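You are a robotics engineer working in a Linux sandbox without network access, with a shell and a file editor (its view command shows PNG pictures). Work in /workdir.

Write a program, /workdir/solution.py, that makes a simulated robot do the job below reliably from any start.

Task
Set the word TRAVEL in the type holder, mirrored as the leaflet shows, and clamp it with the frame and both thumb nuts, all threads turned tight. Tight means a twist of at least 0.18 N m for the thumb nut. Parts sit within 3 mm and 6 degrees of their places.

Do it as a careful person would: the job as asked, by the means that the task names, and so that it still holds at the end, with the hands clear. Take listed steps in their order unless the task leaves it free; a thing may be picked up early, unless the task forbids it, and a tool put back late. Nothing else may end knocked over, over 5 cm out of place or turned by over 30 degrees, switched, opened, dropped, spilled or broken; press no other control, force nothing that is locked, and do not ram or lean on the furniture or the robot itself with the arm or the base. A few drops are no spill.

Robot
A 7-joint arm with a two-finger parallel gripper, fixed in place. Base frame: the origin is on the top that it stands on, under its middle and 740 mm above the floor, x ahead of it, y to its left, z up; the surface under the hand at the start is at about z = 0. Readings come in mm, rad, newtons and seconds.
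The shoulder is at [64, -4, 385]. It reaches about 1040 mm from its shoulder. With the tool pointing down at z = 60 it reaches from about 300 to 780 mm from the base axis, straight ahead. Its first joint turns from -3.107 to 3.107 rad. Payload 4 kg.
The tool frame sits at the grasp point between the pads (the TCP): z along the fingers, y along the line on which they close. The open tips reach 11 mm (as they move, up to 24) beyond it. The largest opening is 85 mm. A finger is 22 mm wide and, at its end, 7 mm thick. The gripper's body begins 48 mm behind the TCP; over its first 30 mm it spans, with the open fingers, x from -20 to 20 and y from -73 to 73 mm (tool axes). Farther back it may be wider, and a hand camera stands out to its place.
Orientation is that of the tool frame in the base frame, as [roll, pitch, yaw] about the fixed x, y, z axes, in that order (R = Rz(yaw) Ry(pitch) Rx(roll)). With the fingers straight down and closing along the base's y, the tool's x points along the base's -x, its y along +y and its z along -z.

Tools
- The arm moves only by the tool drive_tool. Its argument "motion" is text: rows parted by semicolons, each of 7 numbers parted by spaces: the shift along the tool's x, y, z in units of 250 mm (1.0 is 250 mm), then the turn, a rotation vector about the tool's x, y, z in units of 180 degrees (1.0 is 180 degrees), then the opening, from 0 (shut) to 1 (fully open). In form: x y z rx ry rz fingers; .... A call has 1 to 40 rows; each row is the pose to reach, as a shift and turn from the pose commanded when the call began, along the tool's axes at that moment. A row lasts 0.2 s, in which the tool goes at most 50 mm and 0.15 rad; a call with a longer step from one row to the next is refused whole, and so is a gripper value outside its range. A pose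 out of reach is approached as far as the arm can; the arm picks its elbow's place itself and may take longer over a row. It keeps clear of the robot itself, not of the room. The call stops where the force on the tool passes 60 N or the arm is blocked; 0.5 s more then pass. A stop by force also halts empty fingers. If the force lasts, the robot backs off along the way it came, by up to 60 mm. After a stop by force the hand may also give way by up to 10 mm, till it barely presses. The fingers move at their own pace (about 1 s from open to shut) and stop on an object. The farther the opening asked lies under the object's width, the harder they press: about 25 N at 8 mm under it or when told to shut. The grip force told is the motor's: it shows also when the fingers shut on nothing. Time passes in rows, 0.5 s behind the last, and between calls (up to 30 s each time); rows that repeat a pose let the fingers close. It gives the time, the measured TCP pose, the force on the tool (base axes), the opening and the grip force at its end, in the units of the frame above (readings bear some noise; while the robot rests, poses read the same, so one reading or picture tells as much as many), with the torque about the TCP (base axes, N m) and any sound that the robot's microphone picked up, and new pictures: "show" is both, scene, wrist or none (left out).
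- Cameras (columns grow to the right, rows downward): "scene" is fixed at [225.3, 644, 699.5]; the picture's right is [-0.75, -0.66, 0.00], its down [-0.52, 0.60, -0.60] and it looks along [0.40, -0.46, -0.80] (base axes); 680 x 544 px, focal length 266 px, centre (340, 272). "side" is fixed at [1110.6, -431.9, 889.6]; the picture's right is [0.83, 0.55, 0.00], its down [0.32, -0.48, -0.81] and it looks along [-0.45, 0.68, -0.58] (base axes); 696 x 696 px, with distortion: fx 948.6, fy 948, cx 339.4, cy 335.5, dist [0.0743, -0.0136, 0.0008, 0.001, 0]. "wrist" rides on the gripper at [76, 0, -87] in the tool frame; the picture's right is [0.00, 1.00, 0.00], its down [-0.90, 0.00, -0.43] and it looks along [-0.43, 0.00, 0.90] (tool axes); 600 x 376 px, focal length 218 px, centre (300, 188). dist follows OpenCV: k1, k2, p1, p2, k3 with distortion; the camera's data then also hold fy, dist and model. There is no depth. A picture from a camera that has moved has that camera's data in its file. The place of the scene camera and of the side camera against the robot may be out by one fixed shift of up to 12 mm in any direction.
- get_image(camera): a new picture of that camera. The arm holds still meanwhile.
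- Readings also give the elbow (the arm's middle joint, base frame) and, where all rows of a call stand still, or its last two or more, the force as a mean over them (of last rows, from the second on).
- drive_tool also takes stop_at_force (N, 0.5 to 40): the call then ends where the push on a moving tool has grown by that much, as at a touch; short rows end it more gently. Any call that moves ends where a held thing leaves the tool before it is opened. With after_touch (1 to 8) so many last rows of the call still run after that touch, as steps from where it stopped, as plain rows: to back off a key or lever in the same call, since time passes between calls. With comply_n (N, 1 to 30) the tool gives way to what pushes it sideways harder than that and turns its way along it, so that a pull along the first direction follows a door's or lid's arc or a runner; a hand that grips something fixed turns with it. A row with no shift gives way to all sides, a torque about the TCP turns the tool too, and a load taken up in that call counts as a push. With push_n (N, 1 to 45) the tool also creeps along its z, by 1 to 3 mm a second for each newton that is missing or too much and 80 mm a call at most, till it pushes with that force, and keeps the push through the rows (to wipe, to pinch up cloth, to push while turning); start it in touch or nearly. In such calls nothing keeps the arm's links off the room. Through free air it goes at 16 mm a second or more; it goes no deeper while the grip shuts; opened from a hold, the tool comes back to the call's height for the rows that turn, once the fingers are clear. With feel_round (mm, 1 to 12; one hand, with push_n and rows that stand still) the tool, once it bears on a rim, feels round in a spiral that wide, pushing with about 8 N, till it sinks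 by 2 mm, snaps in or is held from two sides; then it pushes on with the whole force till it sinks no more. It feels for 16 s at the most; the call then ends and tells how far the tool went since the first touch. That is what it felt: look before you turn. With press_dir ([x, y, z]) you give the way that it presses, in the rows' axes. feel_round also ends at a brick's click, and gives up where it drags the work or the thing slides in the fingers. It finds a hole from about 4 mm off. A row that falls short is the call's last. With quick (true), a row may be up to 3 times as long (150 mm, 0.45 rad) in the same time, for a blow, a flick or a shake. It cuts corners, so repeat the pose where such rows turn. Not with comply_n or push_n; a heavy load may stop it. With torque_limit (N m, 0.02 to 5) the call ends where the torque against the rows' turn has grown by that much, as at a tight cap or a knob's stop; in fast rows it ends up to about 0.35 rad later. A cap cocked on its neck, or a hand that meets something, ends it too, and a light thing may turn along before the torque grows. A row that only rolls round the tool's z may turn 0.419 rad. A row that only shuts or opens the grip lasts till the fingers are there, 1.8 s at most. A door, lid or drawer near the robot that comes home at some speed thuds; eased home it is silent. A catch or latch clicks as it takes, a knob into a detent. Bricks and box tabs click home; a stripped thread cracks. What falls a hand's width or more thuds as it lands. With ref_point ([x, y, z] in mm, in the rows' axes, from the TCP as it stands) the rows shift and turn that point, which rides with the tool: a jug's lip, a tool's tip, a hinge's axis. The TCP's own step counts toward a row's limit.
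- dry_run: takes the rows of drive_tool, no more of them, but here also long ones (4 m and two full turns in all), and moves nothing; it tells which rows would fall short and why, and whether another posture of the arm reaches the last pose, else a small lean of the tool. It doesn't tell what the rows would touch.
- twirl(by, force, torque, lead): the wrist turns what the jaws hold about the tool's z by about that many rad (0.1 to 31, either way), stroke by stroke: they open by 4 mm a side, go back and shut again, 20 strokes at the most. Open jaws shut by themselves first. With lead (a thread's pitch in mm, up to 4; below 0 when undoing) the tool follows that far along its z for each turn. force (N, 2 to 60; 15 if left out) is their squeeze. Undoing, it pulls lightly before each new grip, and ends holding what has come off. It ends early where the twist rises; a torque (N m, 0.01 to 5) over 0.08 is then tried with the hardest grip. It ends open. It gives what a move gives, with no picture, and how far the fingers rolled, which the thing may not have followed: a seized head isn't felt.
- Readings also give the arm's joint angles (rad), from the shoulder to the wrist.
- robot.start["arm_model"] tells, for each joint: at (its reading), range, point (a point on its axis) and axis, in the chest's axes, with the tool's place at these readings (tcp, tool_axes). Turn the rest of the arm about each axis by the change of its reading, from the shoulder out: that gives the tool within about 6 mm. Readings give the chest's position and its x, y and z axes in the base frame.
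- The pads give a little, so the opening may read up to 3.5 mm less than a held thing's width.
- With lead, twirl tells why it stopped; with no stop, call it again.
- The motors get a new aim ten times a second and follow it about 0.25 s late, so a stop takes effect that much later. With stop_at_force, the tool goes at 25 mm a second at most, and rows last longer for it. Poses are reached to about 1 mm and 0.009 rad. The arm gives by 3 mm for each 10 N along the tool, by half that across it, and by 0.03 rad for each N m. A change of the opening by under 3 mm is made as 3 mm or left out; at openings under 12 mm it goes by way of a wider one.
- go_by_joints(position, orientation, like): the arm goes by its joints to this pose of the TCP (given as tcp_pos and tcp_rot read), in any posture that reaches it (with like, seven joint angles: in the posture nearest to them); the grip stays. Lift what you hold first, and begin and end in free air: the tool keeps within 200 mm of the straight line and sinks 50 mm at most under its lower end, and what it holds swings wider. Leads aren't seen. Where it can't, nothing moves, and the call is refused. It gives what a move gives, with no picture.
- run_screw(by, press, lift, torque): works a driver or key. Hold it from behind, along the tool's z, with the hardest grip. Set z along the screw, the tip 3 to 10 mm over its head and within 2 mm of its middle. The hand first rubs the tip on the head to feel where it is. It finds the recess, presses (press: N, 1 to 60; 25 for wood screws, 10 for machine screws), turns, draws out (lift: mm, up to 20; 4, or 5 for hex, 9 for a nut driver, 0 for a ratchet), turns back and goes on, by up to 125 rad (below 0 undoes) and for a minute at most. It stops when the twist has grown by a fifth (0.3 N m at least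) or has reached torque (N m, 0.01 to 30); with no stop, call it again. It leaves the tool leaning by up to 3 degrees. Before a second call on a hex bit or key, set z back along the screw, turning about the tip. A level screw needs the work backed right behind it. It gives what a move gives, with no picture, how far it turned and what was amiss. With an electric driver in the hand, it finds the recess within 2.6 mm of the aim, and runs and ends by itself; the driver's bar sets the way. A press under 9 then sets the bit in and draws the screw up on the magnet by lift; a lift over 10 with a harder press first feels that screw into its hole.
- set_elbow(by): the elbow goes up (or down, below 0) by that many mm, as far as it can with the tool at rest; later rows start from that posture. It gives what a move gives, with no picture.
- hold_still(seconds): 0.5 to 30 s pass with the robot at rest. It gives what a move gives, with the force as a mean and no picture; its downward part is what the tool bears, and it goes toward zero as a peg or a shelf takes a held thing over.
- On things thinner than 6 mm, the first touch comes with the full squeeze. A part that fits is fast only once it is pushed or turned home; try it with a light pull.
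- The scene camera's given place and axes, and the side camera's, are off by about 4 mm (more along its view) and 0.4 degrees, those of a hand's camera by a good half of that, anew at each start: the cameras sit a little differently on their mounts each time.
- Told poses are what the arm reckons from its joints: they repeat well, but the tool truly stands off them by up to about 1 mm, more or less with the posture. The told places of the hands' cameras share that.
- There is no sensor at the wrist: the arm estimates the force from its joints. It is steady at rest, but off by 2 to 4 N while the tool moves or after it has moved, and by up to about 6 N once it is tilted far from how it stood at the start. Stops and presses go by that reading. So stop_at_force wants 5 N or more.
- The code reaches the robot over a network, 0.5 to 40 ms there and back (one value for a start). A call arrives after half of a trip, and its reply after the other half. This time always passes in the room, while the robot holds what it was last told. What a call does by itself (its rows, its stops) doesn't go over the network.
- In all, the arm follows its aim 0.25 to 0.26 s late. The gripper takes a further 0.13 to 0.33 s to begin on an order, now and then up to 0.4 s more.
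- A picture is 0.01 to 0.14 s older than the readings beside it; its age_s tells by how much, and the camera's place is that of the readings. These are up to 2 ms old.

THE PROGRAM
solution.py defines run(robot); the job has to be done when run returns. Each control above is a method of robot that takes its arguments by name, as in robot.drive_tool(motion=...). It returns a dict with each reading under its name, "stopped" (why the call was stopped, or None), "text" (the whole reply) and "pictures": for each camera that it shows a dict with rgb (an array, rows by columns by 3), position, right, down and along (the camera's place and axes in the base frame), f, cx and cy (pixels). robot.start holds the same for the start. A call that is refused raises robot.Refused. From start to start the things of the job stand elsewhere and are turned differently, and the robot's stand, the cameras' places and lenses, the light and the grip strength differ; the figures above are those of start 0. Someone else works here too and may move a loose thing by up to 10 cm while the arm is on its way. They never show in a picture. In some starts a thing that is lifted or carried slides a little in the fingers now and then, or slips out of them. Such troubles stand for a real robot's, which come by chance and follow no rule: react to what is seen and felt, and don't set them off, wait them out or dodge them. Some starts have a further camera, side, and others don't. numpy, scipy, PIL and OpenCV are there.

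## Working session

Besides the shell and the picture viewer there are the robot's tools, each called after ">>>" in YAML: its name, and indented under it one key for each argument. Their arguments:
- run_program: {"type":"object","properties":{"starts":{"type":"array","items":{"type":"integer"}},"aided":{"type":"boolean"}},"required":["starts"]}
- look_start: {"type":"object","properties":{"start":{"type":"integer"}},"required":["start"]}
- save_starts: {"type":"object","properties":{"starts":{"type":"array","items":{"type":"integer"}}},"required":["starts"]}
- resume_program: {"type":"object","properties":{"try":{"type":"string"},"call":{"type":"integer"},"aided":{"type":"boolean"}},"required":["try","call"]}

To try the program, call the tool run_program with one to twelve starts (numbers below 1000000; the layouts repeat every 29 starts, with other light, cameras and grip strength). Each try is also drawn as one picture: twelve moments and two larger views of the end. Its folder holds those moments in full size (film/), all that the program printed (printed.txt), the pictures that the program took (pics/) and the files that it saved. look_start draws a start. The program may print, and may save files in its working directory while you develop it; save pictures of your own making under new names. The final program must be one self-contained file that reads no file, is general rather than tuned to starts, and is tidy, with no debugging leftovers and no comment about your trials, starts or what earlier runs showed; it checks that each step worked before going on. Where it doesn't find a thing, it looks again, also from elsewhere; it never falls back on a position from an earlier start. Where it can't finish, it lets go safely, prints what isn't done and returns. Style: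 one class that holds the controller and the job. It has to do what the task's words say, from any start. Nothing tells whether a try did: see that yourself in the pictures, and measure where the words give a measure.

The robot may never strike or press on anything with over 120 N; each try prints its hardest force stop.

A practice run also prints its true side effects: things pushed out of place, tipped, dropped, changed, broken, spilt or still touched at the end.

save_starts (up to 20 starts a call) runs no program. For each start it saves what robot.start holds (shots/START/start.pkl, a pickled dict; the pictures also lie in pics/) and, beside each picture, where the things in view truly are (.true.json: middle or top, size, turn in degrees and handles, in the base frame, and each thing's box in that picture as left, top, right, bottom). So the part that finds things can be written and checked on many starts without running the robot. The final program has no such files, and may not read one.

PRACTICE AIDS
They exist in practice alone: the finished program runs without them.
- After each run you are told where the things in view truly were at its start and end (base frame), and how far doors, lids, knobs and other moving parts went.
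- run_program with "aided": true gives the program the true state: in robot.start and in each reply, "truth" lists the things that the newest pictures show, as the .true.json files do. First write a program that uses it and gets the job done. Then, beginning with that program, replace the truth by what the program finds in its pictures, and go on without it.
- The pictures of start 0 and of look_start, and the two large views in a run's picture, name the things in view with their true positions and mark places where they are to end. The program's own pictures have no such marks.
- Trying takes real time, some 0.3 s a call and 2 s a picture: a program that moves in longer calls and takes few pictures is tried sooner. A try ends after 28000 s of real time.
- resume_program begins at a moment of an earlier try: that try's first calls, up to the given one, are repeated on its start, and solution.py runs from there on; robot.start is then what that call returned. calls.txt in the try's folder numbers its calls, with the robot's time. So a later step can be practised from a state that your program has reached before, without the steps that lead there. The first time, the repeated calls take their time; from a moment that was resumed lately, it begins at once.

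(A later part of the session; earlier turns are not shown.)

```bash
        return None if gap < 1 else (opening, (4 - gap) + (width + 12 - opening) / 4 + 3 * again + abs(twist_of(stance)) / 100)

    def pick(self, part, stance, width, opening):
        """Take the part with the hand at this stance."""
        self.fingers(opening)
        self.travel(raised(stance, 32))
        left = self.feel([0, 0, stance[2] - self.stance[2]], force=8, step=3)
        if left > 2.5 or abs(self.fingers(0) - width) > 3:
            self.missed.append(stance)
            self.fingers(opening)
            raise RuntimeError(f"the fingers didn't get hold of the {part.kind}")
        self.loose = [other for other in self.loose if other is not part]
        self.held = part
        part.width, part.grip = width, inverse(self.tool) @ part.pose
        if upright(part):
            square = heading(part.grip[:3, 0]) if part.kind == "nut" else 90 * round(heading(part.grip[:3, 0]) / 90)
            middle = apply(part.grip, [0, 0, 0])
            part.grip = shift(middle[0], 0, middle[2]) @ turn(y=-stance[4]) @ turn(z=square) @ turn(x=180)

    def release(self):
        part, self.held = self.held, None
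        part.pose = self.tool @ part.grip
        self.fingers(part.width + 8)
        self.move(raised(self.stance, 30))
        return part

    def bare_places(self, part):
        """Places on the bare table within easy reach, those near the part first."""
        local = apply(inverse(self.holder), centre_of(part))
        for x in (np.clip(local[0] - 80, -350, 0), -350, -120, 60):
            views = list(filter(None, [self.overlook(x, [-190, 20], 300, 150, aside) for aside in (-50, 50)]))
            xs, ys = spread(-450, 330, 3), spread(-230, 130, 3)
            points = apply(self.holder, grid(xs, ys, [0]))
            plain = map_table(views, [plain_wood(view, self.wood) for view in views], points, self.leaflet)
            bare = np.pad((np.nan_to_num(plain) > 0.6).reshape(len(xs), -1), 1).astype(np.uint8)
            room = cv2.distanceTransform(bare, cv2.DIST_L2, 5)[1:-1, 1:-1].ravel() * 3
            yield points, room

    def shift_part(self, part):
        """Set the part down, upright, where the hand can take it from straight above."""
        cloud, shape = self.obstacles(part), shape_of(part.kind)
        grips = []
        for cost, stance, width, angle in carrying_grips(part):
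            access = self.opening_for(stance, width, cloud) if len(grips) < 40 else None
            if access:
                grips.append((cost + access[1], stance, width, access[0], angle))
        if not grips:
            raise RuntimeError(f"the hand can't get at the {part.kind}")
        grips.sort(key=lambda grip: grip[0])
        for points, room in self.bare_places(part):
            tree = cKDTree(points[:, :2])
            out = np.linalg.norm(points[:, :2] - SHOULDER[:2], axis=1)
            places = points[(room > 32) & (out > 380) & (out < 660)][::23]
            places = places[np.argsort(np.linalg.norm(places - centre_of(part), axis=1))][:120]
            for (_, stance, width, opening, angle), place in product(grips[:12], places):
                grip = inverse(tool_pose(stance)) @ part.pose
                for yaw in stance[3] + np.array(sorted(range(-180, 180, 15), key=abs)):
                    goal = np.array([0, 0, 0, yaw, stance[4] + angle], float)
                    body = apply(tool_pose(goal) @ grip, shape.cloud)
                    goal[:3] = place - [*body.mean(0)[:2], body[:, 2].min()]
                    after = SimpleNamespace(kind=part.kind, pose=tool_pose(goal) @ grip)
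                    if (reachable(goal, 10) and reachable(raised(goal, 40), 10)
                            and room[tree.query((body[::7] + goal[:3])[:, :2])[1]].min() > 14
                            and clearance(goal, opening, cloud, SimpleNamespace(kind=part.kind, grip=grip)) > 15
                            and (part.kind not in WORD or abs(twist_of(setting_grips(after)[0][1])) < 140)):
                        return self.carry(part, stance, width, opening, goal)
        raise RuntimeError(f"there is no bare place for the {part.kind}")

    def carry(self, part, stance, width, opening, goal):
        self.pick(part, stance, width, opening)
        self.travel(raised(goal, 34))
        if self.feel([0, 0, -35]) > 8:
            self.move(raised(goal, 40))
            self.travel(raised(stance, 34))
            self.feel([0, 0, -35])
        self.loose.append(self.release())
        if part.kind == "sort":
            part.kind, part.sure = "spot", 1.0
            part.pose = shift(*centre_of(SimpleNamespace(kind="sort", pose=part.pose))[:2], 0)

    def fetch(self, kind, seat):
        """Take a part of this kind so that the hand can put it on the seat. Returns the stance for that."""
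        for _ in range(8):
            part = self.find(kind)
            cloud, plans = self.obstacles(part), []
            for cost, stance, width in setting_grips(part) if part.kind == kind and upright(part) else ():
                there = stance_of(seat @ inverse(part.pose) @ tool_pose(stance))
                access = self.opening_for(stance, width, cloud) if kind == "nut" or reachable(there, 4) else None
                if access:
                    plans.append((cost + access[1] + (0 if kind == "nut" else abs(twist_of(there)) / 80), stance, width, access[0]))
            if plans:
                return self.pick(part, *min(plans, key=lambda plan: plan[0])[1:])
            self.shift_part(part)
        raise RuntimeError(f"the {kind} can't be taken from above")

    def measure_held(self, first=False):
        """See where the part sits between the fingers."""
        part, view = self.held, self.picture()
        view.free[3:-60, 3:-3] = True
        pose = view.tool @ part.grip
        self.held_views = getattr(self, "held_views", []) + [view]
        if part.kind in WORD:
            fits = [fit_glyph([view], pose @ shift(z=-z), part.kind, (0, 1)) for z in (0, 2, 4)]
            flat, score = max(fits, key=lambda fit: fit[1])
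            top = SORT_HEIGHT
        else:
            flat, _, score = fit_edges([view], pose, shape_of(part.kind), (8, 4, 3, 2, 2), (0, 1))
            top = NUT_HEIGHT if part.kind == "nut" else FRAME_HEIGHT
        if part.kind == "frame":
            flat, _, score = fit_edges([view], flat, FRAME, (6, 4, 3, 2, 2), (0, 1, 2, 4))
            seen = inverse(view.tool) @ flat
            if not first:
                part.grip = seen @ inverse(part.seen) @ part.grip
        else:
            pixel = project(view, apply(flat, [0, 0, top]))
            face = apply(inverse(view.tool), apply(pose, [0, 0, top]))
            eye, seen = apply(inverse(view.tool), [view.camera[:3, 3], apply(flat, [0, 0, top])])
            ray = seen - eye
            if first:
                x = eye[0] + ray[0] * (face[2] - eye[2]) / ray[2]
                part.line = x
                part.grip = shift((x - face[0]) / 2) @ part.grip
            else:
                z = eye[2] + ray[2] * (part.line - eye[0]) / ray[0]
                part.grip = shift(z=z - face[2]) @ part.grip
        part.seen = seen
        return score

    # ------------------------------------------------------------ the steps

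    def stance_for(self, seat):
        """The stance that brings the held part to this pose."""
        return stance_of(seat @ inverse(self.held.grip))

    def along(self, x=0.0, y=0.0, z=0.0):
        return self.holder[:3, :3] @ [x, y, z]

    def set_sort(self):
        index = len(self.row)
        letter, last = WORD[index], index == len(WORD) - 1
        x = apply(inverse(self.holder), self.row[-1].pose[:3, 3])[0] - 16 if self.row else SLOT_END - 8
        seat = self.holder @ shift(x, 0, SLOT_FLOOR)
        self.fetch(letter, seat)
        self.measure_held(first=True)
        self.travel(self.stance_for(seat @ shift(-3, 0, 28)))
        for aside in (0, 1.2, -1.2, 2.2, -2.2):
            self.measure_held()
            home = self.stance_for(seat @ shift(0, aside, 0))
            pads = apply(inverse(self.held.grip), [[-11, 0, 0], [11, 0, 0]])[:, 0].max()
            depth = max(home[2] - 1, finger_tip(20) + (SLOT_TOP + 1.5 if pads < 7.5 or not self.row else SLOT_FLOOR + 17.5))
            entry = home[2] + 15 if last else depth
            self.move(np.r_[home[:2] + self.along(-3)[:2], home[2] + 26, home[3:]])
            left = self.feel([0, 0, entry - self.stance[2]])
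            if left < 2:
                self.feel(self.along(6 + (0 if last else seat_x(index) - x)), force=5, step=0.5)
                self.drive([self.stance + [*self.along(-0.4), 0, 0]] * 2)
                if not last or self.feel([0, 0, depth - self.stance[2]], force=8) < 2:
                    self.row.append(self.release())
                    return
            self.move(raised(self.stance, home[2] + 26 - self.stance[2]))
        raise RuntimeError(f"the {letter} doesn't go into the slot")

    def lay_frame(self):
        seat = self.holder @ shift(z=BAR_TOP)
        self.fetch("frame", seat)
        seat = min((seat, seat @ turn(z=180)), key=lambda pose: abs(twist_of(self.stance_for(pose))))
        self.measure_held(first=True)
        self.travel(self.stance_for(seat @ shift(z=36)))
        for offset in [(0, 0, 0), *ring(1.2, 0, 4), *ring(2.4, 0, 6)]:
            self.measure_held()
            home = self.stance_for(seat @ shift(*offset))
            self.move(raised(home, 16))
            if self.feel([0, 0, -18], force=8) < 4:
                self.frame = self.release()
                return
            self.move(raised(self.stance, home[2] + 16 - self.stance[2]))
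        raise RuntimeError("the frame doesn't go down over the studs")

    def start_nut(self, side):
        """Set a nut on the stud and turn it on by hand till it holds against a light pull."""
        stud = self.holder @ shift(side * STUD_X, 0, STUD_TOP)
        self.fetch("nut", stud)
        self.measure_held(first=True)
        outward = heading(stud[:3, 3] - SHOULDER)

        def stance_at(twist, height):
            stance = np.array([0, 0, 0, outward + twist, 0.0])
            stance[:3] = stud[:3, 3] + [0, 0, height] - apply(tool_pose(stance), self.held.grip[:3, 3])
            return stance

        self.travel(stance_at(140, 24))
        for _ in range(3):
            self.measure_held()
            self.move(stance_at(140, 8))
            self.feel([0, 0, -12], force=5, step=1)
            rest = self.tool[2, 3] - stance_at(140, 0)[2] - 1
            for twists in (range(130, -1, -10), range(-10, -141, -10)):
                self.drive([stance_at(twist, rest - NUT_PITCH * (140 - twist) / 360) for twist in twists], torque_limit=0.2)
            if self.feel([0, 0, 8], force=9, step=0.7) > 2:
                self.drive([stance_at(-140, rest)] * 2)
                self.nuts[side] = self.release()
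                return
            self.move(raised(self.stance, 8))
        raise RuntimeError("the nut's thread doesn't catch")

    def tighten_nut(self, side):
        """Run the nut down and twist it tight, twice over."""
        nut = self.nuts[side]
        place = apply(self.holder, [side * STUD_X, 0, nut.pose[2, 3] + 4.5 + finger_tip(26)])
        stance = np.r_[place, heading(place - SHOULDER), 0]
        self.fingers(38)
        self.travel(raised(stance, 25))
        if self.feel([0, 0, -25], force=8, step=3) > 2.5:
            raise RuntimeError("the fingers can't get down around the nut")
        stops = 0
        for _ in range(10):
            self.reply = self.robot.twirl(by=25, force=15, torque=NUT_TORQUE, lead=NUT_PITCH)
            self.aim, self.opening = self.tool, self.reply["gripper_width"]
            told = self.reply["text"]
            if "hold nothing" in told:
                break
            stops = stops + 1 if "rose to the torque" in told or "turns too hard" in told else 0
            if stops == 2:
                self.tight.add(side)
                break
        self.move(raised(self.stance, 30))

    def recover(self):
        """After a mishap: get the hand free, and note where a lost part may lie."""
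        part = self.held
        if part and self.reply["gripper_width"] < part.width - 5:
            self.held = None
            place = (self.tool @ part.grip)[:3, 3]
            self.loose.append(SimpleNamespace(kind="frame", pose=level(*place[:2], 0, heading((self.tool @ part.grip)[:3, 0])))
                              if part.kind == "frame" else SimpleNamespace(kind="spot", pose=shift(*place[:2], 0), sure=1.0))
        elif part:
            self.travel(raised(part.taken, 34))
            self.feel([0, 0, -40])
            self.loose.append(self.release())
        self.move(raised(self.stance, max(0.0, 62 - lowest(self.stance, self.opening))))

    def undone(self):
        """What is still to do, in order: each as its name and its step."""
        steps = [(f"set the {letter}", self.set_sort) for letter in WORD[len(self.row):]]
        if not self.frame:
            steps.append(("lay the frame on", self.lay_frame))
        sides = ((1, "first"), (-1, "second"))
        for side, name in sides:
            if side not in self.nuts:
                steps.append((f"start the {name} nut", lambda side=side: self.start_nut(side)))
            if side not in self.tight:
                steps.append((f"tighten the {name} nut", lambda side=side: self.tighten_nut(side)))
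        return steps

    def work(self):
        self.locate_holder()
        self.calibrate(self.locate_leaflet())
        self.survey()
        tries = Counter()
        while self.undone():
            name, step = self.undone()[0]
            tries[name] += 1
            if tries[name] > 8:
                break
            try:
                step()
            except RuntimeError as trouble:
                print(f"Trouble with the step '{name}': {trouble}.")
                self.recover()
            self.check_holder()
        self.move(raised(self.stance, 80))
        print("Not done: " + ", ".join(name for name, _ in self.undone()) if self.undone() else "Done.")


def run(robot):
    Typesetter(robot).work()
EOF
python - <<'EOF'
s=open('/workdir/dev/p1_geom.py').read()
s=s.replace("from functools import","from collections import Counter\nfrom functools import").replace("from scipy.spatial.transform","from scipy.spatial import cKDTree\nfrom scipy.spatial.transform")
open('/workdir/dev/p1_geom.py','w').write(s)
s=open('/workdir/dev/p4_parts.py').read()
s=s.replace('''def upright(part):''','''def centre_of(part):
    return apply(part.pose, shape_of(part.kind).cloud.mean(0))


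def seat_x(index):
    """Where along the slot the word's letter belongs: the first at the +X end, as the type prints mirrored."""
    return 16.1 * (2.5 - index)


def upright(part):''')
open('/workdir/dev/p4_parts.py','w').write(s)
s=open('/workdir/dev/p7_job.py').read()
s=s.replace("part.width, part.grip = width, inverse","part.width, part.taken, part.grip = width, stance, inverse")
open('/workdir/dev/p7_job.py','w').write(s)
EOF
cat > dev/hooks.py <<'EOF'


# ================= dev hooks (not part of the final program)
import pickle, time, traceback, functools
np.set_printoptions(suppress=True, linewidth=200, precision=2)
LOG = open("log.txt", "w"); HELD = []; STATE = dict(n=0, pics=0, truth={})
def log(*a):
    print(*a, file=LOG, flush=True)
def brief(x, self=None):
    if isinstance(x, SimpleNamespace) and hasattr(x, "kind"):
        p = x.pose if self is None or self.holder is None else inverse(self.holder) @ x.pose
        return f"<{x.kind} {p[:3,3].round(1).tolist()} {heading(p[:3,0]):.1f}{'' if upright(x) else ' fallen'}>"
    if isinstance(x, SimpleNamespace): return "<view>"
    if isinstance(x, (list, tuple)): return "[" + ", ".join(brief(y, self) for y in x) + "]"
    if isinstance(x, np.ndarray): return str(np.round(x, 1).tolist()) if x.size < 7 else f"<{x.shape}>"
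    if isinstance(x, (float, np.floating)): return f"{x:.2f}"
    return str(x)
DEPTH = [0]
def trace(name, after=None):
    f = getattr(Typesetter, name)
    @functools.wraps(f)
    def g(self, *a, **k):
        pre = "  " * DEPTH[0]; log(f"{pre}{name} {brief(a, self)} t={self.reply['t']:.0f} call={STATE['n']} pic={STATE['pics']}"); DEPTH[0] += 1
        try:
            r = f(self, *a, **k)
        except Exception as e:
            log(f"{pre}!! {name}: {e}"); raise
        finally:
            DEPTH[0] -= 1
        if r is not None or after: log(f"{pre}-> {brief(r, self)} {after(self) if after else ''}")
        return r
    setattr(Typesetter, name, g)
def here(s):
    T = inverse(s.holder) @ s.tool
    return f"tcp(H) {T[:3,3].round(1).tolist()} F(H) {(np.array(s.reply['wrist_force']) @ s.holder[:3,:3]).round(1).tolist()} w {s.reply['gripper_width']} {(s.reply['stopped'] or '')[:40]}"
def held(s):
    g = s.held.grip; t = STATE['truth']; out = f"grip {g[:3,3].round(2).tolist()} pitch {np.degrees(np.arcsin(g[0,2])):.1f}"
    c = apply(s.tool @ g, [0, 0, {'nut': 7, 'frame': 13}.get(s.held.kind, 11.5)])
    for x in t:
        if np.linalg.norm(np.array(x['centre']) - c) < 9: out += f" truth-est(tool) {((np.array(x['centre']) - c) @ s.tool[:3,:3]).round(1).tolist()} tilt {x['tilt']}"
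    return out
for n in "locate_holder locate_leaflet examine examine_frame find pick shift_part carry fetch set_sort lay_frame start_nut tighten_nut recover recognise_fallen".split(): trace(n)
trace("calibrate", lambda s: f"{stance_of(s.holder)[:3].round(1)} {heading(s.holder[:3,0]):.2f} mount {s.mount} wood {s.wood}")
trace("survey", lambda s: " ".join(brief(p, s) + (f"{p.sure:.2f}" if p.kind == 'spot' else '') for p in s.loose))
trace("check_holder", lambda s: f"row {brief(s.row, s)} frame {brief(s.frame, s)} nuts {brief(list(s.nuts.values()), s)} tight {s.tight}")
trace("feel", here); trace("release", here); trace("measure_held", held)
_pic = Typesetter.picture
def picture(self):
    v = _pic(self)
    if self.held: HELD.append(dict(pic=STATE['pics'], kind=self.held.kind, tool=v.tool, camera=v.camera, grip=self.held.grip.copy(), w=v.opening, truth=STATE['truth'])); pickle.dump(HELD, open("held.pkl", "wb"))
    return v
Typesetter.picture = picture
class Spy:
    def __init__(s, r): s.r = r; s.start = r.start
    def __getattr__(s, n):
        def f(**k):
            STATE['n'] += 1; r = getattr(s.r, n)(**k)
            if n == 'get_image':
                STATE['pics'] += 1; t = r.get('truth') or []; STATE['truth'] = t['things'] if isinstance(t, dict) else t
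            if n == 'twirl': log('      twirl', r['tcp_pos'], r['gripper_width'], '|', r['stopped'], '|', [l for l in r['text'].split('\n') if ':' not in l[:16]])
            elif r.get('stopped') and 'as much as was asked' not in r['stopped']: log('      STOP', r['stopped'], r.get('gripper_width'))
            return r
        return f
def run(robot):
    t0 = time.process_time()
    job = Typesetter(Spy(robot))
    try:
        job.work()
    except Exception:
        log(traceback.format_exc()); print(traceback.format_exc()[-600:])
    print(f"cpu {time.process_time() - t0:.0f} t {job.reply['t']:.0f} calls {STATE['n']} pics {STATE['pics']}")
EOF
cat > dev/build.sh <<'EOF'
#!/bin/sh
# build.sh [final]: assemble solution.py, with the dev hooks unless "final"
cd /workdir; cat dev/p[0-9]*.py > solution.py; [ "$1" = final ] || cat dev/hooks.py >> solution.py; python -m py_compile solution.py; rm -rf __pycache__
EOF
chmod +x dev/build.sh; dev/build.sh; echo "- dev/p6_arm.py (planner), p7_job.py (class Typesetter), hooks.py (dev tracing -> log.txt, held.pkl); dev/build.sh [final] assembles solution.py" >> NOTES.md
```

```text
sort 6 0.01 [(np.float64(13.7), [513.9, 8.0, 26.6, 30.0, -45.0], 20, 90), (np.float64(13.7), [513.9, 8.0, 26.6, 210.0, 45.0], 20, -90), (np.float64(13.7), [512.3, 7.1, 28.4, 30.0, -35.0], 20, 90)] [-45, -40, -35, 45, 50, 55]
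sort 6 0.01 [(np.float64(11.6), [508.4, -14.6, 26.3, 120.0, 50.0], 16, -90), (np.float64(11.6), [508.8, -15.3, 25.3, 120.0, 55.0], 16, -90), (np.float64(11.9), [508.0, -13.9, 27.2, -60.0, -45.0], 16, 90)] [-45, -40, -35, 45, 50, 55]
T 126 0.12 [(np.float64(3.6), [500.0, 0.0, 30.3, 30.0, 0.0], 20, 0), (np.float64(3.6), [500.0, -0.0, 30.3, 210.0, 0.0], 20, 0), (np.float64(3.9), [500.0, 0.0, 30.3, -60.0, 0.0], 16, 0)] [-45, -40, -35, -30, -25, -20, -15, -10, -5, 0, 5, 10, 15, 20, 25, 30, 35, 40, 45, 50, 55]
nut 504 0.14 [(np.float64(4.1), [500.0, 0.0, 28.8, -60.0, 0.0], 26, 0), (np.float64(4.1), [500.0, -0.0, 28.8, 120.0, 0.0], 26, 0), (np.float64(4.1), [500.0, 0.0, 28.8, -45.0, 0.0], 26, 0)] [-45, -40, -35, -30, -25, -20, -15, -10, -5, 0, 5, 10, 15, 20, 25, 30, 35, 40, 45, 50, 55]
frame 140 0.04 [(np.float64(2.4), [500.0, 0.0, 44.1, 30.0, 0.0], 36, 0), (np.float64(2.4), [500.0, -0.0, 44.1, 210.0, 0.0], 36, 0), (np.float64(2.8), [501.5, 0.9, 44.0, 30.0, -5.0], 36, 0)] [-25, -20, -15, -10, -5, 0, 5, 10, 15, 20, 25, 30, 35, 40]
nut 18 0.01 [(np.float64(9.8), [509.0, -15.6, 28.3, -60.0, -35.0], 26, 90), (np.float64(9.8), [509.0, -15.6, 28.3, -60.0, -35.0], 26, 90), (np.float64(9.8), [509.0, -15.6, 28.3, -60.0, -35.0], 26, 90)] [-45, -40, -35, 45, 50, 55]
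sort 32 0.04 [(np.float64(8.3), [490.6, 16.3, 27.0, -60.0, 55.0], 16, -90), (np.float64(8.3), [509.4, -16.3, 27.0, 120.0, 55.0], 16, -90), (np.float64(8.5), [491.2, 15.2, 27.2, -60.0, 50.0], 16, -90)] [-45, -40, -35, 45, 50, 55]
```

```bash
cd /workdir && cat dev/build.sh && wc -l dev/p*.py dev/hooks.py && cat dev/p1_geom.py dev/p2_cam.py dev/p3_holder.py
```

```text
#!/bin/sh
# build.sh [final]: assemble solution.py, with the dev hooks unless "final"
cd /workdir; cat dev/p[0-9]*.py > solution.py; [ "$1" = final ] || cat dev/hooks.py >> solution.py; python -m py_compile solution.py; rm -rf __pycache__
  123 dev/p1_geom.py
  137 dev/p2_cam.py
   44 dev/p3_holder.py
  201 dev/p4_parts.py
   49 dev/p5_leaflet.py
  173 dev/p6_arm.py
  679 dev/p7_job.py
   71 dev/hooks.py
 1477 total
"""Set TRAVEL in the type holder, lay the clamp frame over it and tighten both thumb nuts.

Lengths are in mm and angles in degrees. A pose is a 4 x 4 matrix in the robot's base frame.
The holder's own axes are X along the slot and Y toward the handle. A sort's own axes are
X across the letter, Y toward the letter's top and Z from its foot to its face.
"""
from collections import Counter
from functools import lru_cache
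from itertools import product
from types import SimpleNamespace

import cv2
import numpy as np
from scipy.optimize import least_squares
from scipy.spatial import cKDTree
from scipy.spatial.transform import Rotation


# ---------------------------------------------------------------- geometry

def shift(x=0.0, y=0.0, z=0.0):
    pose = np.eye(4)
    pose[:3, 3] = x, y, z
    return pose


def turn(x=0.0, y=0.0, z=0.0):
    pose = np.eye(4)
    pose[:3, :3] = cv2.Rodrigues(np.radians([x, y, z]))[0]
    return pose


def level(x, y, z, yaw):
    return shift(x, y, z) @ turn(z=yaw)


def inverse(pose):
    back = np.eye(4)
    back[:3, :3] = pose[:3, :3].T
    back[:3, 3] = -pose[:3, 3] @ pose[:3, :3]
    return back


def apply(pose, points):
    return np.asarray(points, float) @ pose[:3, :3].T + pose[:3, 3]


def heading(vector):
    return np.degrees(np.arctan2(vector[1], vector[0]))


def wrap(angle):
    return (angle + 180) % 360 - 180


def apart(a, b):
    """Level distance between the origins of two poses."""
    return np.linalg.norm(a[:2, 3] - b[:2, 3])


def box(x, y, z):
    """A box as its two corners; a single number stands for a span on both sides of zero."""
    return np.array([(-span, span) if np.isscalar(span) else span for span in (x, y, z)], float).T


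def grid(*axes):
    return np.stack(np.meshgrid(*axes, indexing="ij"), -1).reshape(-1, len(axes)).astype(float)


def spread(low, high, step):
    return np.linspace(low, high, int(np.ceil((high - low) / step)) + 1)


def ring(radius, z, count=24, x=0.0, y=0.0):
    angle = np.arange(count) * 2 * np.pi / count
    return np.stack([x + radius * np.cos(angle), y + radius * np.sin(angle), np.full(count, z)], 1)


def box_distance(points, boxes):
    """Signed distance from each point to the nearest of the boxes."""
    boxes = np.asarray(boxes)
    out = np.maximum(boxes[:, 0] - points[:, None], points[:, None] - boxes[:, 1])
    return (np.linalg.norm(np.maximum(out, 0), axis=2) + np.minimum(out.max(2), 0)).min(1)


def ray_entry(eye, points, corners):
    """The share of the way from the eye to each point at which it enters the box; infinite where it doesn't."""
    a, b = (corners[:, None] - eye) / (points - eye + 1e-9)
    enter, leave = np.minimum(a, b).max(1), np.maximum(a, b).min(1)
    return np.where((enter < leave) & (leave > 0) & (enter < 1), enter, np.inf)


def hidden(eye, points, boxes):
    """Which points have one of the boxes between them and the eye."""
    return np.any([np.isfinite(ray_entry(eye, points, corners + [[0.4], [-0.4]])) for corners in boxes], 0)


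def outline(*loops, step=2.5):
    """Points along closed polygons, each with its tangent, as rows of six numbers."""
    rows = []
    for loop in loops:
        loop = np.asarray(loop, float)
        for a, b in zip(loop, np.roll(loop, -1, 0)):
            length = np.linalg.norm(b - a)
            count = max(1, int(length / step))
            rows += [[*(a + (b - a) * (k + 0.5) / count), *((b - a) / length)] for k in range(count)]
    return np.array(rows)


def rectangle(x, y, z):
    (x0, y0, _), (x1, y1, _) = box(x, y, z)
    return [(x0, y0, z), (x1, y0, z), (x1, y1, z), (x0, y1, z)]


def circle(radius, z, count=12, x=0.0, y=0.0):
    """A polygon whose sides touch the circle at their middles."""
    return ring(radius / np.cos(np.pi / count), z, count, x, y)


def skin(boxes, step):
    """Points all over the faces of the boxes."""
    clouds = [grid(*[spread(low, high, step) for low, high in corners.T]) for corners in boxes]
    return np.vstack([points[(points[:, None] == corners).any((1, 2))] for points, corners in zip(clouds, boxes)])


# ---------------------------------------------------------------- pictures

def finger_tip(opening):
    """How far the finger tips reach beyond the TCP."""
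    return np.interp(opening, [20, 36, 60, 85], [24.3, 23.1, 19.0, 11.1])


def make_view(picture, tool, opening):
    """A wrist picture with its camera pose, and its colours as redness, yellowness and brightness."""
    told = shift(*picture["position"])
    axes = np.stack([picture[name] for name in ("right", "down", "along")], 1)
    told[:3, :3] = Rotation.from_matrix(axes).as_matrix()
    rgb = np.asarray(picture["rgb"])[..., :3].astype(np.float32)
    red, green, blue = np.log(cv2.GaussianBlur(rgb, (0, 0), 0.8) + 4).transpose(2, 0, 1)
    view = SimpleNamespace(rgb=rgb, colour=np.dstack([red - green, green - blue, green]), told=told,
                           camera=told, focal=picture["f"], tool=tool, opening=opening,
                           centre=np.array([picture["cx"], picture["cy"]]))
    finger, palm = project(view, apply(tool, [(11, opening / 2, finger_tip(opening)), (30, 0, -48)]))
    row, column = np.indices(rgb.shape[:2])
    aside = abs(column - view.centre[0]) - abs(finger[0] - view.centre[0])
    top = finger[1] - 8 + np.clip(aside - 45, 0, 120) * 0.5
    view.free = ~((row > top) & (aside > -5)) & (row < palm[1] - 8)
    view.free[:3] = view.free[:, :3] = view.free[:, -3:] = False
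    return view


def project(view, points, camera=None):
    local = apply(inverse(view.camera if camera is None else camera), points)
    return view.centre + view.focal * local[..., :2] / np.maximum(local[..., 2:], 1e-3)


def ground(view, pixels, z):
    """Where the rays through these pixels meet the level z."""
    flat = (np.asarray(pixels, float) - view.centre) / view.focal
    ray = flat @ view.camera[:3, :2].T + view.camera[:3, 2]
    eye = view.camera[:3, 3]
    return eye + ray * (z - eye[2]) / np.minimum(ray[..., 2:], -1e-3)


def sample(image, pixels):
    """The image's values at these pixels, which may come in an array of any shape."""
    flat = np.clip(pixels.reshape(-1, 2) - 0.5, -9, 9999).astype(np.float32)
    block = np.resize(flat, (len(flat) // 1024 + 1, 1024, 2))
    values = cv2.remap(image, block, None, cv2.INTER_LINEAR, borderMode=cv2.BORDER_REPLICATE)
    return values.reshape(-1, *image.shape[2:])[:len(flat)].reshape(*pixels.shape[:-1], *image.shape[2:])


def in_sight(view, points):
    return sample(view.free.astype(np.float32), project(view, points)) > 0.99


def placed(poses, points):
    """Points as they lie for each row (x, y, yaw) of the poses."""
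    poses, points = np.asarray(poses, float), np.asarray(points, float)
    flat = (points[:, 0] + 1j * points[:, 1]) * np.exp(1j * np.radians(poses[:, 2:])) + poses[:, :1] + 1j * poses[:, 1:2]
    return np.stack([flat.real, flat.imag, np.broadcast_to(points[:, 2], flat.shape)], -1)


def probe(view, poses, points):
    """Mean colour at a group of points for each of the poses; NaN where the group is mostly out of sight."""
    world = placed(poses, points)
    seen = in_sight(view, world)
    total = (sample(view.colour, project(view, world)) * seen[..., None]).sum(1)
    return total / np.where(seen.mean(1) >= 0.5, seen.sum(1), np.nan)[:, None]


def match_edges(view, pose, shape, reach):
    """Pair the shape's visible edge points with edges in the picture, up to reach pixels away.

    Returns the points, the pixels found for them, the edges' normals and the share that was found.
    """
    world = apply(pose, shape.edges[:, :3])
    eye = apply(inverse(pose), view.camera[:3, 3])
    edges = shape.edges[in_sight(view, world) & ~hidden(eye, shape.edges[:, :3], shape.boxes)]
    if len(edges) < 4:
        return np.zeros((0, 3)), np.zeros((0, 2)), np.zeros((0, 2)), 0.0
    at = project(view, apply(pose, edges[:, :3]))
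    along = project(view, apply(pose, edges[:, :3] + 0.1 * edges[:, 3:])) - at
    along /= np.linalg.norm(along, axis=1, keepdims=True) + 1e-12
    normal = along[:, ::-1] * [1, -1]
    span = np.arange(-4 * reach - 11, 4 * reach + 12) / 4
    line = at[:, None] + normal[:, None] * span[:, None]
    profile = sum(sample(view.rgb, line + side * along[:, None]) for side in (-1, 0, 1)) / 3
    step = np.linalg.norm(profile[:, 6:] - profile[:, :-6], axis=2)
    span, each = span[3:-3], np.arange(len(at))
    expected = np.zeros(len(at))
    if reach > 2:
        slides = grid(*[np.arange(-reach, reach + 0.1, 0.5)] * 2)
        slides = slides[np.linalg.norm(slides, axis=1) <= reach]
        index = np.rint((slides @ normal.T - span[0]) * 4).astype(int)
        expected = normal @ slides[np.sqrt(step)[each, index].sum(1).argmax()]
    width = min(reach, 3)
    peak = (step * np.exp(-0.5 * ((span - expected[:, None]) / width) ** 2)).argmax(1).clip(2, len(span) - 3)
    before, top, after = step[each, peak - 2], step[each, peak], step[each, peak + 2]
    offset = span[peak] + 0.5 * np.clip(0.5 * (before - after) / np.minimum(before - 2 * top + after, -1e-6), -1, 1)
    found = (top > 10) & (abs(offset - expected) < width)
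    return edges[found, :3], (at + normal * offset[:, None])[found], normal[found], found.mean()


def nudge(values):
    return shift(*values[:3]) @ turn(*values[3:])


def fit_edges(views, pose, shape, reaches, free=(0, 1, 5), mount=None):
    """Move the pose in its free ways (shifts 0 to 2, turns 3 to 5) till the shape's edges lie on the pictures'.

    With a mount (three shifts and three turns), the camera's seat on the hand is fitted as well.
    Returns the pose, the mount and the share of the visible edge points that lie on a picture's edge.
    """
    free, share = list(free), 0.0

    def moved(x):
        values = np.zeros(6)
        values[free] = x[:len(free)]
        return pose @ nudge(values)

    def misfit(x):
        there, seat = moved(x), x[len(free):]
        errors = [((project(view, apply(there, points), view.told @ nudge(seat) if len(seat) else None) - pixels)
                   * normals).sum(1) for view, (points, pixels, normals, _) in zip(views, matches)]
        return np.concatenate(errors + [0.02 * x[:len(free)], 0.05 * seat[:3], 0.5 * seat[3:]])

    for reach in reaches:
        matches = [match_edges(view, pose, shape, reach) for view in views]
        if sum(len(match[0]) for match in matches) < 8:
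            return pose, mount, 0.0
        result = least_squares(misfit, np.r_[np.zeros(len(free)), [] if mount is None else mount],
                               loss="soft_l1" if reach > 2 else "cauchy", f_scale=0.2 * min(reach, 4), max_nfev=15)
        pose = moved(result.x)
        share = np.mean(abs(result.fun) < 0.7) * np.mean([match[3] for match in matches if match[3]])
        if mount is not None:
            mount = result.x[len(free):]
            for view in views:
                view.camera = view.told @ nudge(mount)
    return pose, mount, share


# ---------------------------------------------------------------- the holder

BAR_TOP, SLOT_FLOOR, SLOT_TOP, SLOT_END = 24.0, 30.0, 42.0, 48.6
STUD_X, STUD_TOP, NUT_SEAT = 95.0, 35.7, 29.0
BOARD_TOP = 6.0
HOLDER = SimpleNamespace(
    edges=outline(rectangle(109.5, 18.5, 24), rectangle(53.5, 17.6, 42), rectangle(49.2, 10.65, 42),
                  *[circle(1.9, 35.8, 8, x) for x in (-STUD_X, STUD_X)],
                  *[circle(3.3, 14.4, 12, x, y) for x in (-116, 116) for y in (-28, 28)]),
    boxes=[box(125, 37, (0, 12)), box(109.5, 18.5, (12, 24)), box(53.5, 17.6, (24, 42)),
           box(11, (43, 121), (9, 31)), box(5, (18, 43), (14, 24))]
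    + [box((x - 3, x + 3), 3, (24, STUD_TOP)) for x in (-STUD_X, STUD_X)])
HOLDER.cloud = skin([np.array([[*low[:2], high[2]], high]) for low, high in HOLDER.boxes], 5)


def holder_scores(view, poses):
    """How much each pose looks like the holder: a red handle square to a grey bar, with wood around both."""
    handle = [probe(view, poses, grid([-4, 4], ys, [28])) for ys in ([54, 66], [84, 100])]
    beside = [probe(view, poses, grid([x], [60, 80, 100], [10])) for x in (-30, 30)]
    bar = [probe(view, poses, grid(xs, [-9, 9], [z])) for xs, z in (([-102, -85], 24), ([-40, 0, 40], 42), ([85, 102], 24))]
    around = [probe(view, poses, points) for points in (
        grid([-100, -70], [-32, 32], [12]), grid([70, 100], [-32, 32], [12]), grid([-121, 121], [-9, 9], [12]))]
    redness = np.min(handle, 0)[:, 0] - np.max(beside, 0)[:, 0]
    greyness = np.min(around, 0)[:, 1] - np.max(bar, 0)[:, 1]
    return np.nan_to_num(np.sqrt(np.maximum(redness / 0.3, 0) * np.maximum(greyness / 0.3, 0)))


def find_holder(view):
    """The best pose for the holder in this view, and its score."""
    redness = view.colour[..., 0]
    red = (redness > np.median(redness[view.free]) + 0.15) & view.free & (view.colour[..., 2] > 3.3)
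    spots = ground(view, np.argwhere(red)[:, ::-1] + 0.5, 28)[:, :2]
    spots = np.unique(np.rint(spots[np.linalg.norm(spots, axis=1) < 1000] / 8) * 8, axis=0)[:2500]
    if not len(spots):
        return None, 0.0
    yaws = np.arange(0, 360, 4.0)
    back = placed(grid([0], [0], yaws), [(0, -80, 0)])[:, 0, :2]
    poses = np.column_stack([(spots[:, None] + back).reshape(-1, 2), np.tile(yaws, len(spots))])
    poses = poses[holder_scores(view, poses).argmax()] + grid(spread(-8, 8, 2), spread(-8, 8, 2), spread(-4, 4, 1))
    scores = holder_scores(view, poses)
    x, y, yaw = poses[scores >= 0.9 * scores.max()].mean(0)
    return level(x, y, 0, yaw), scores.max()
```

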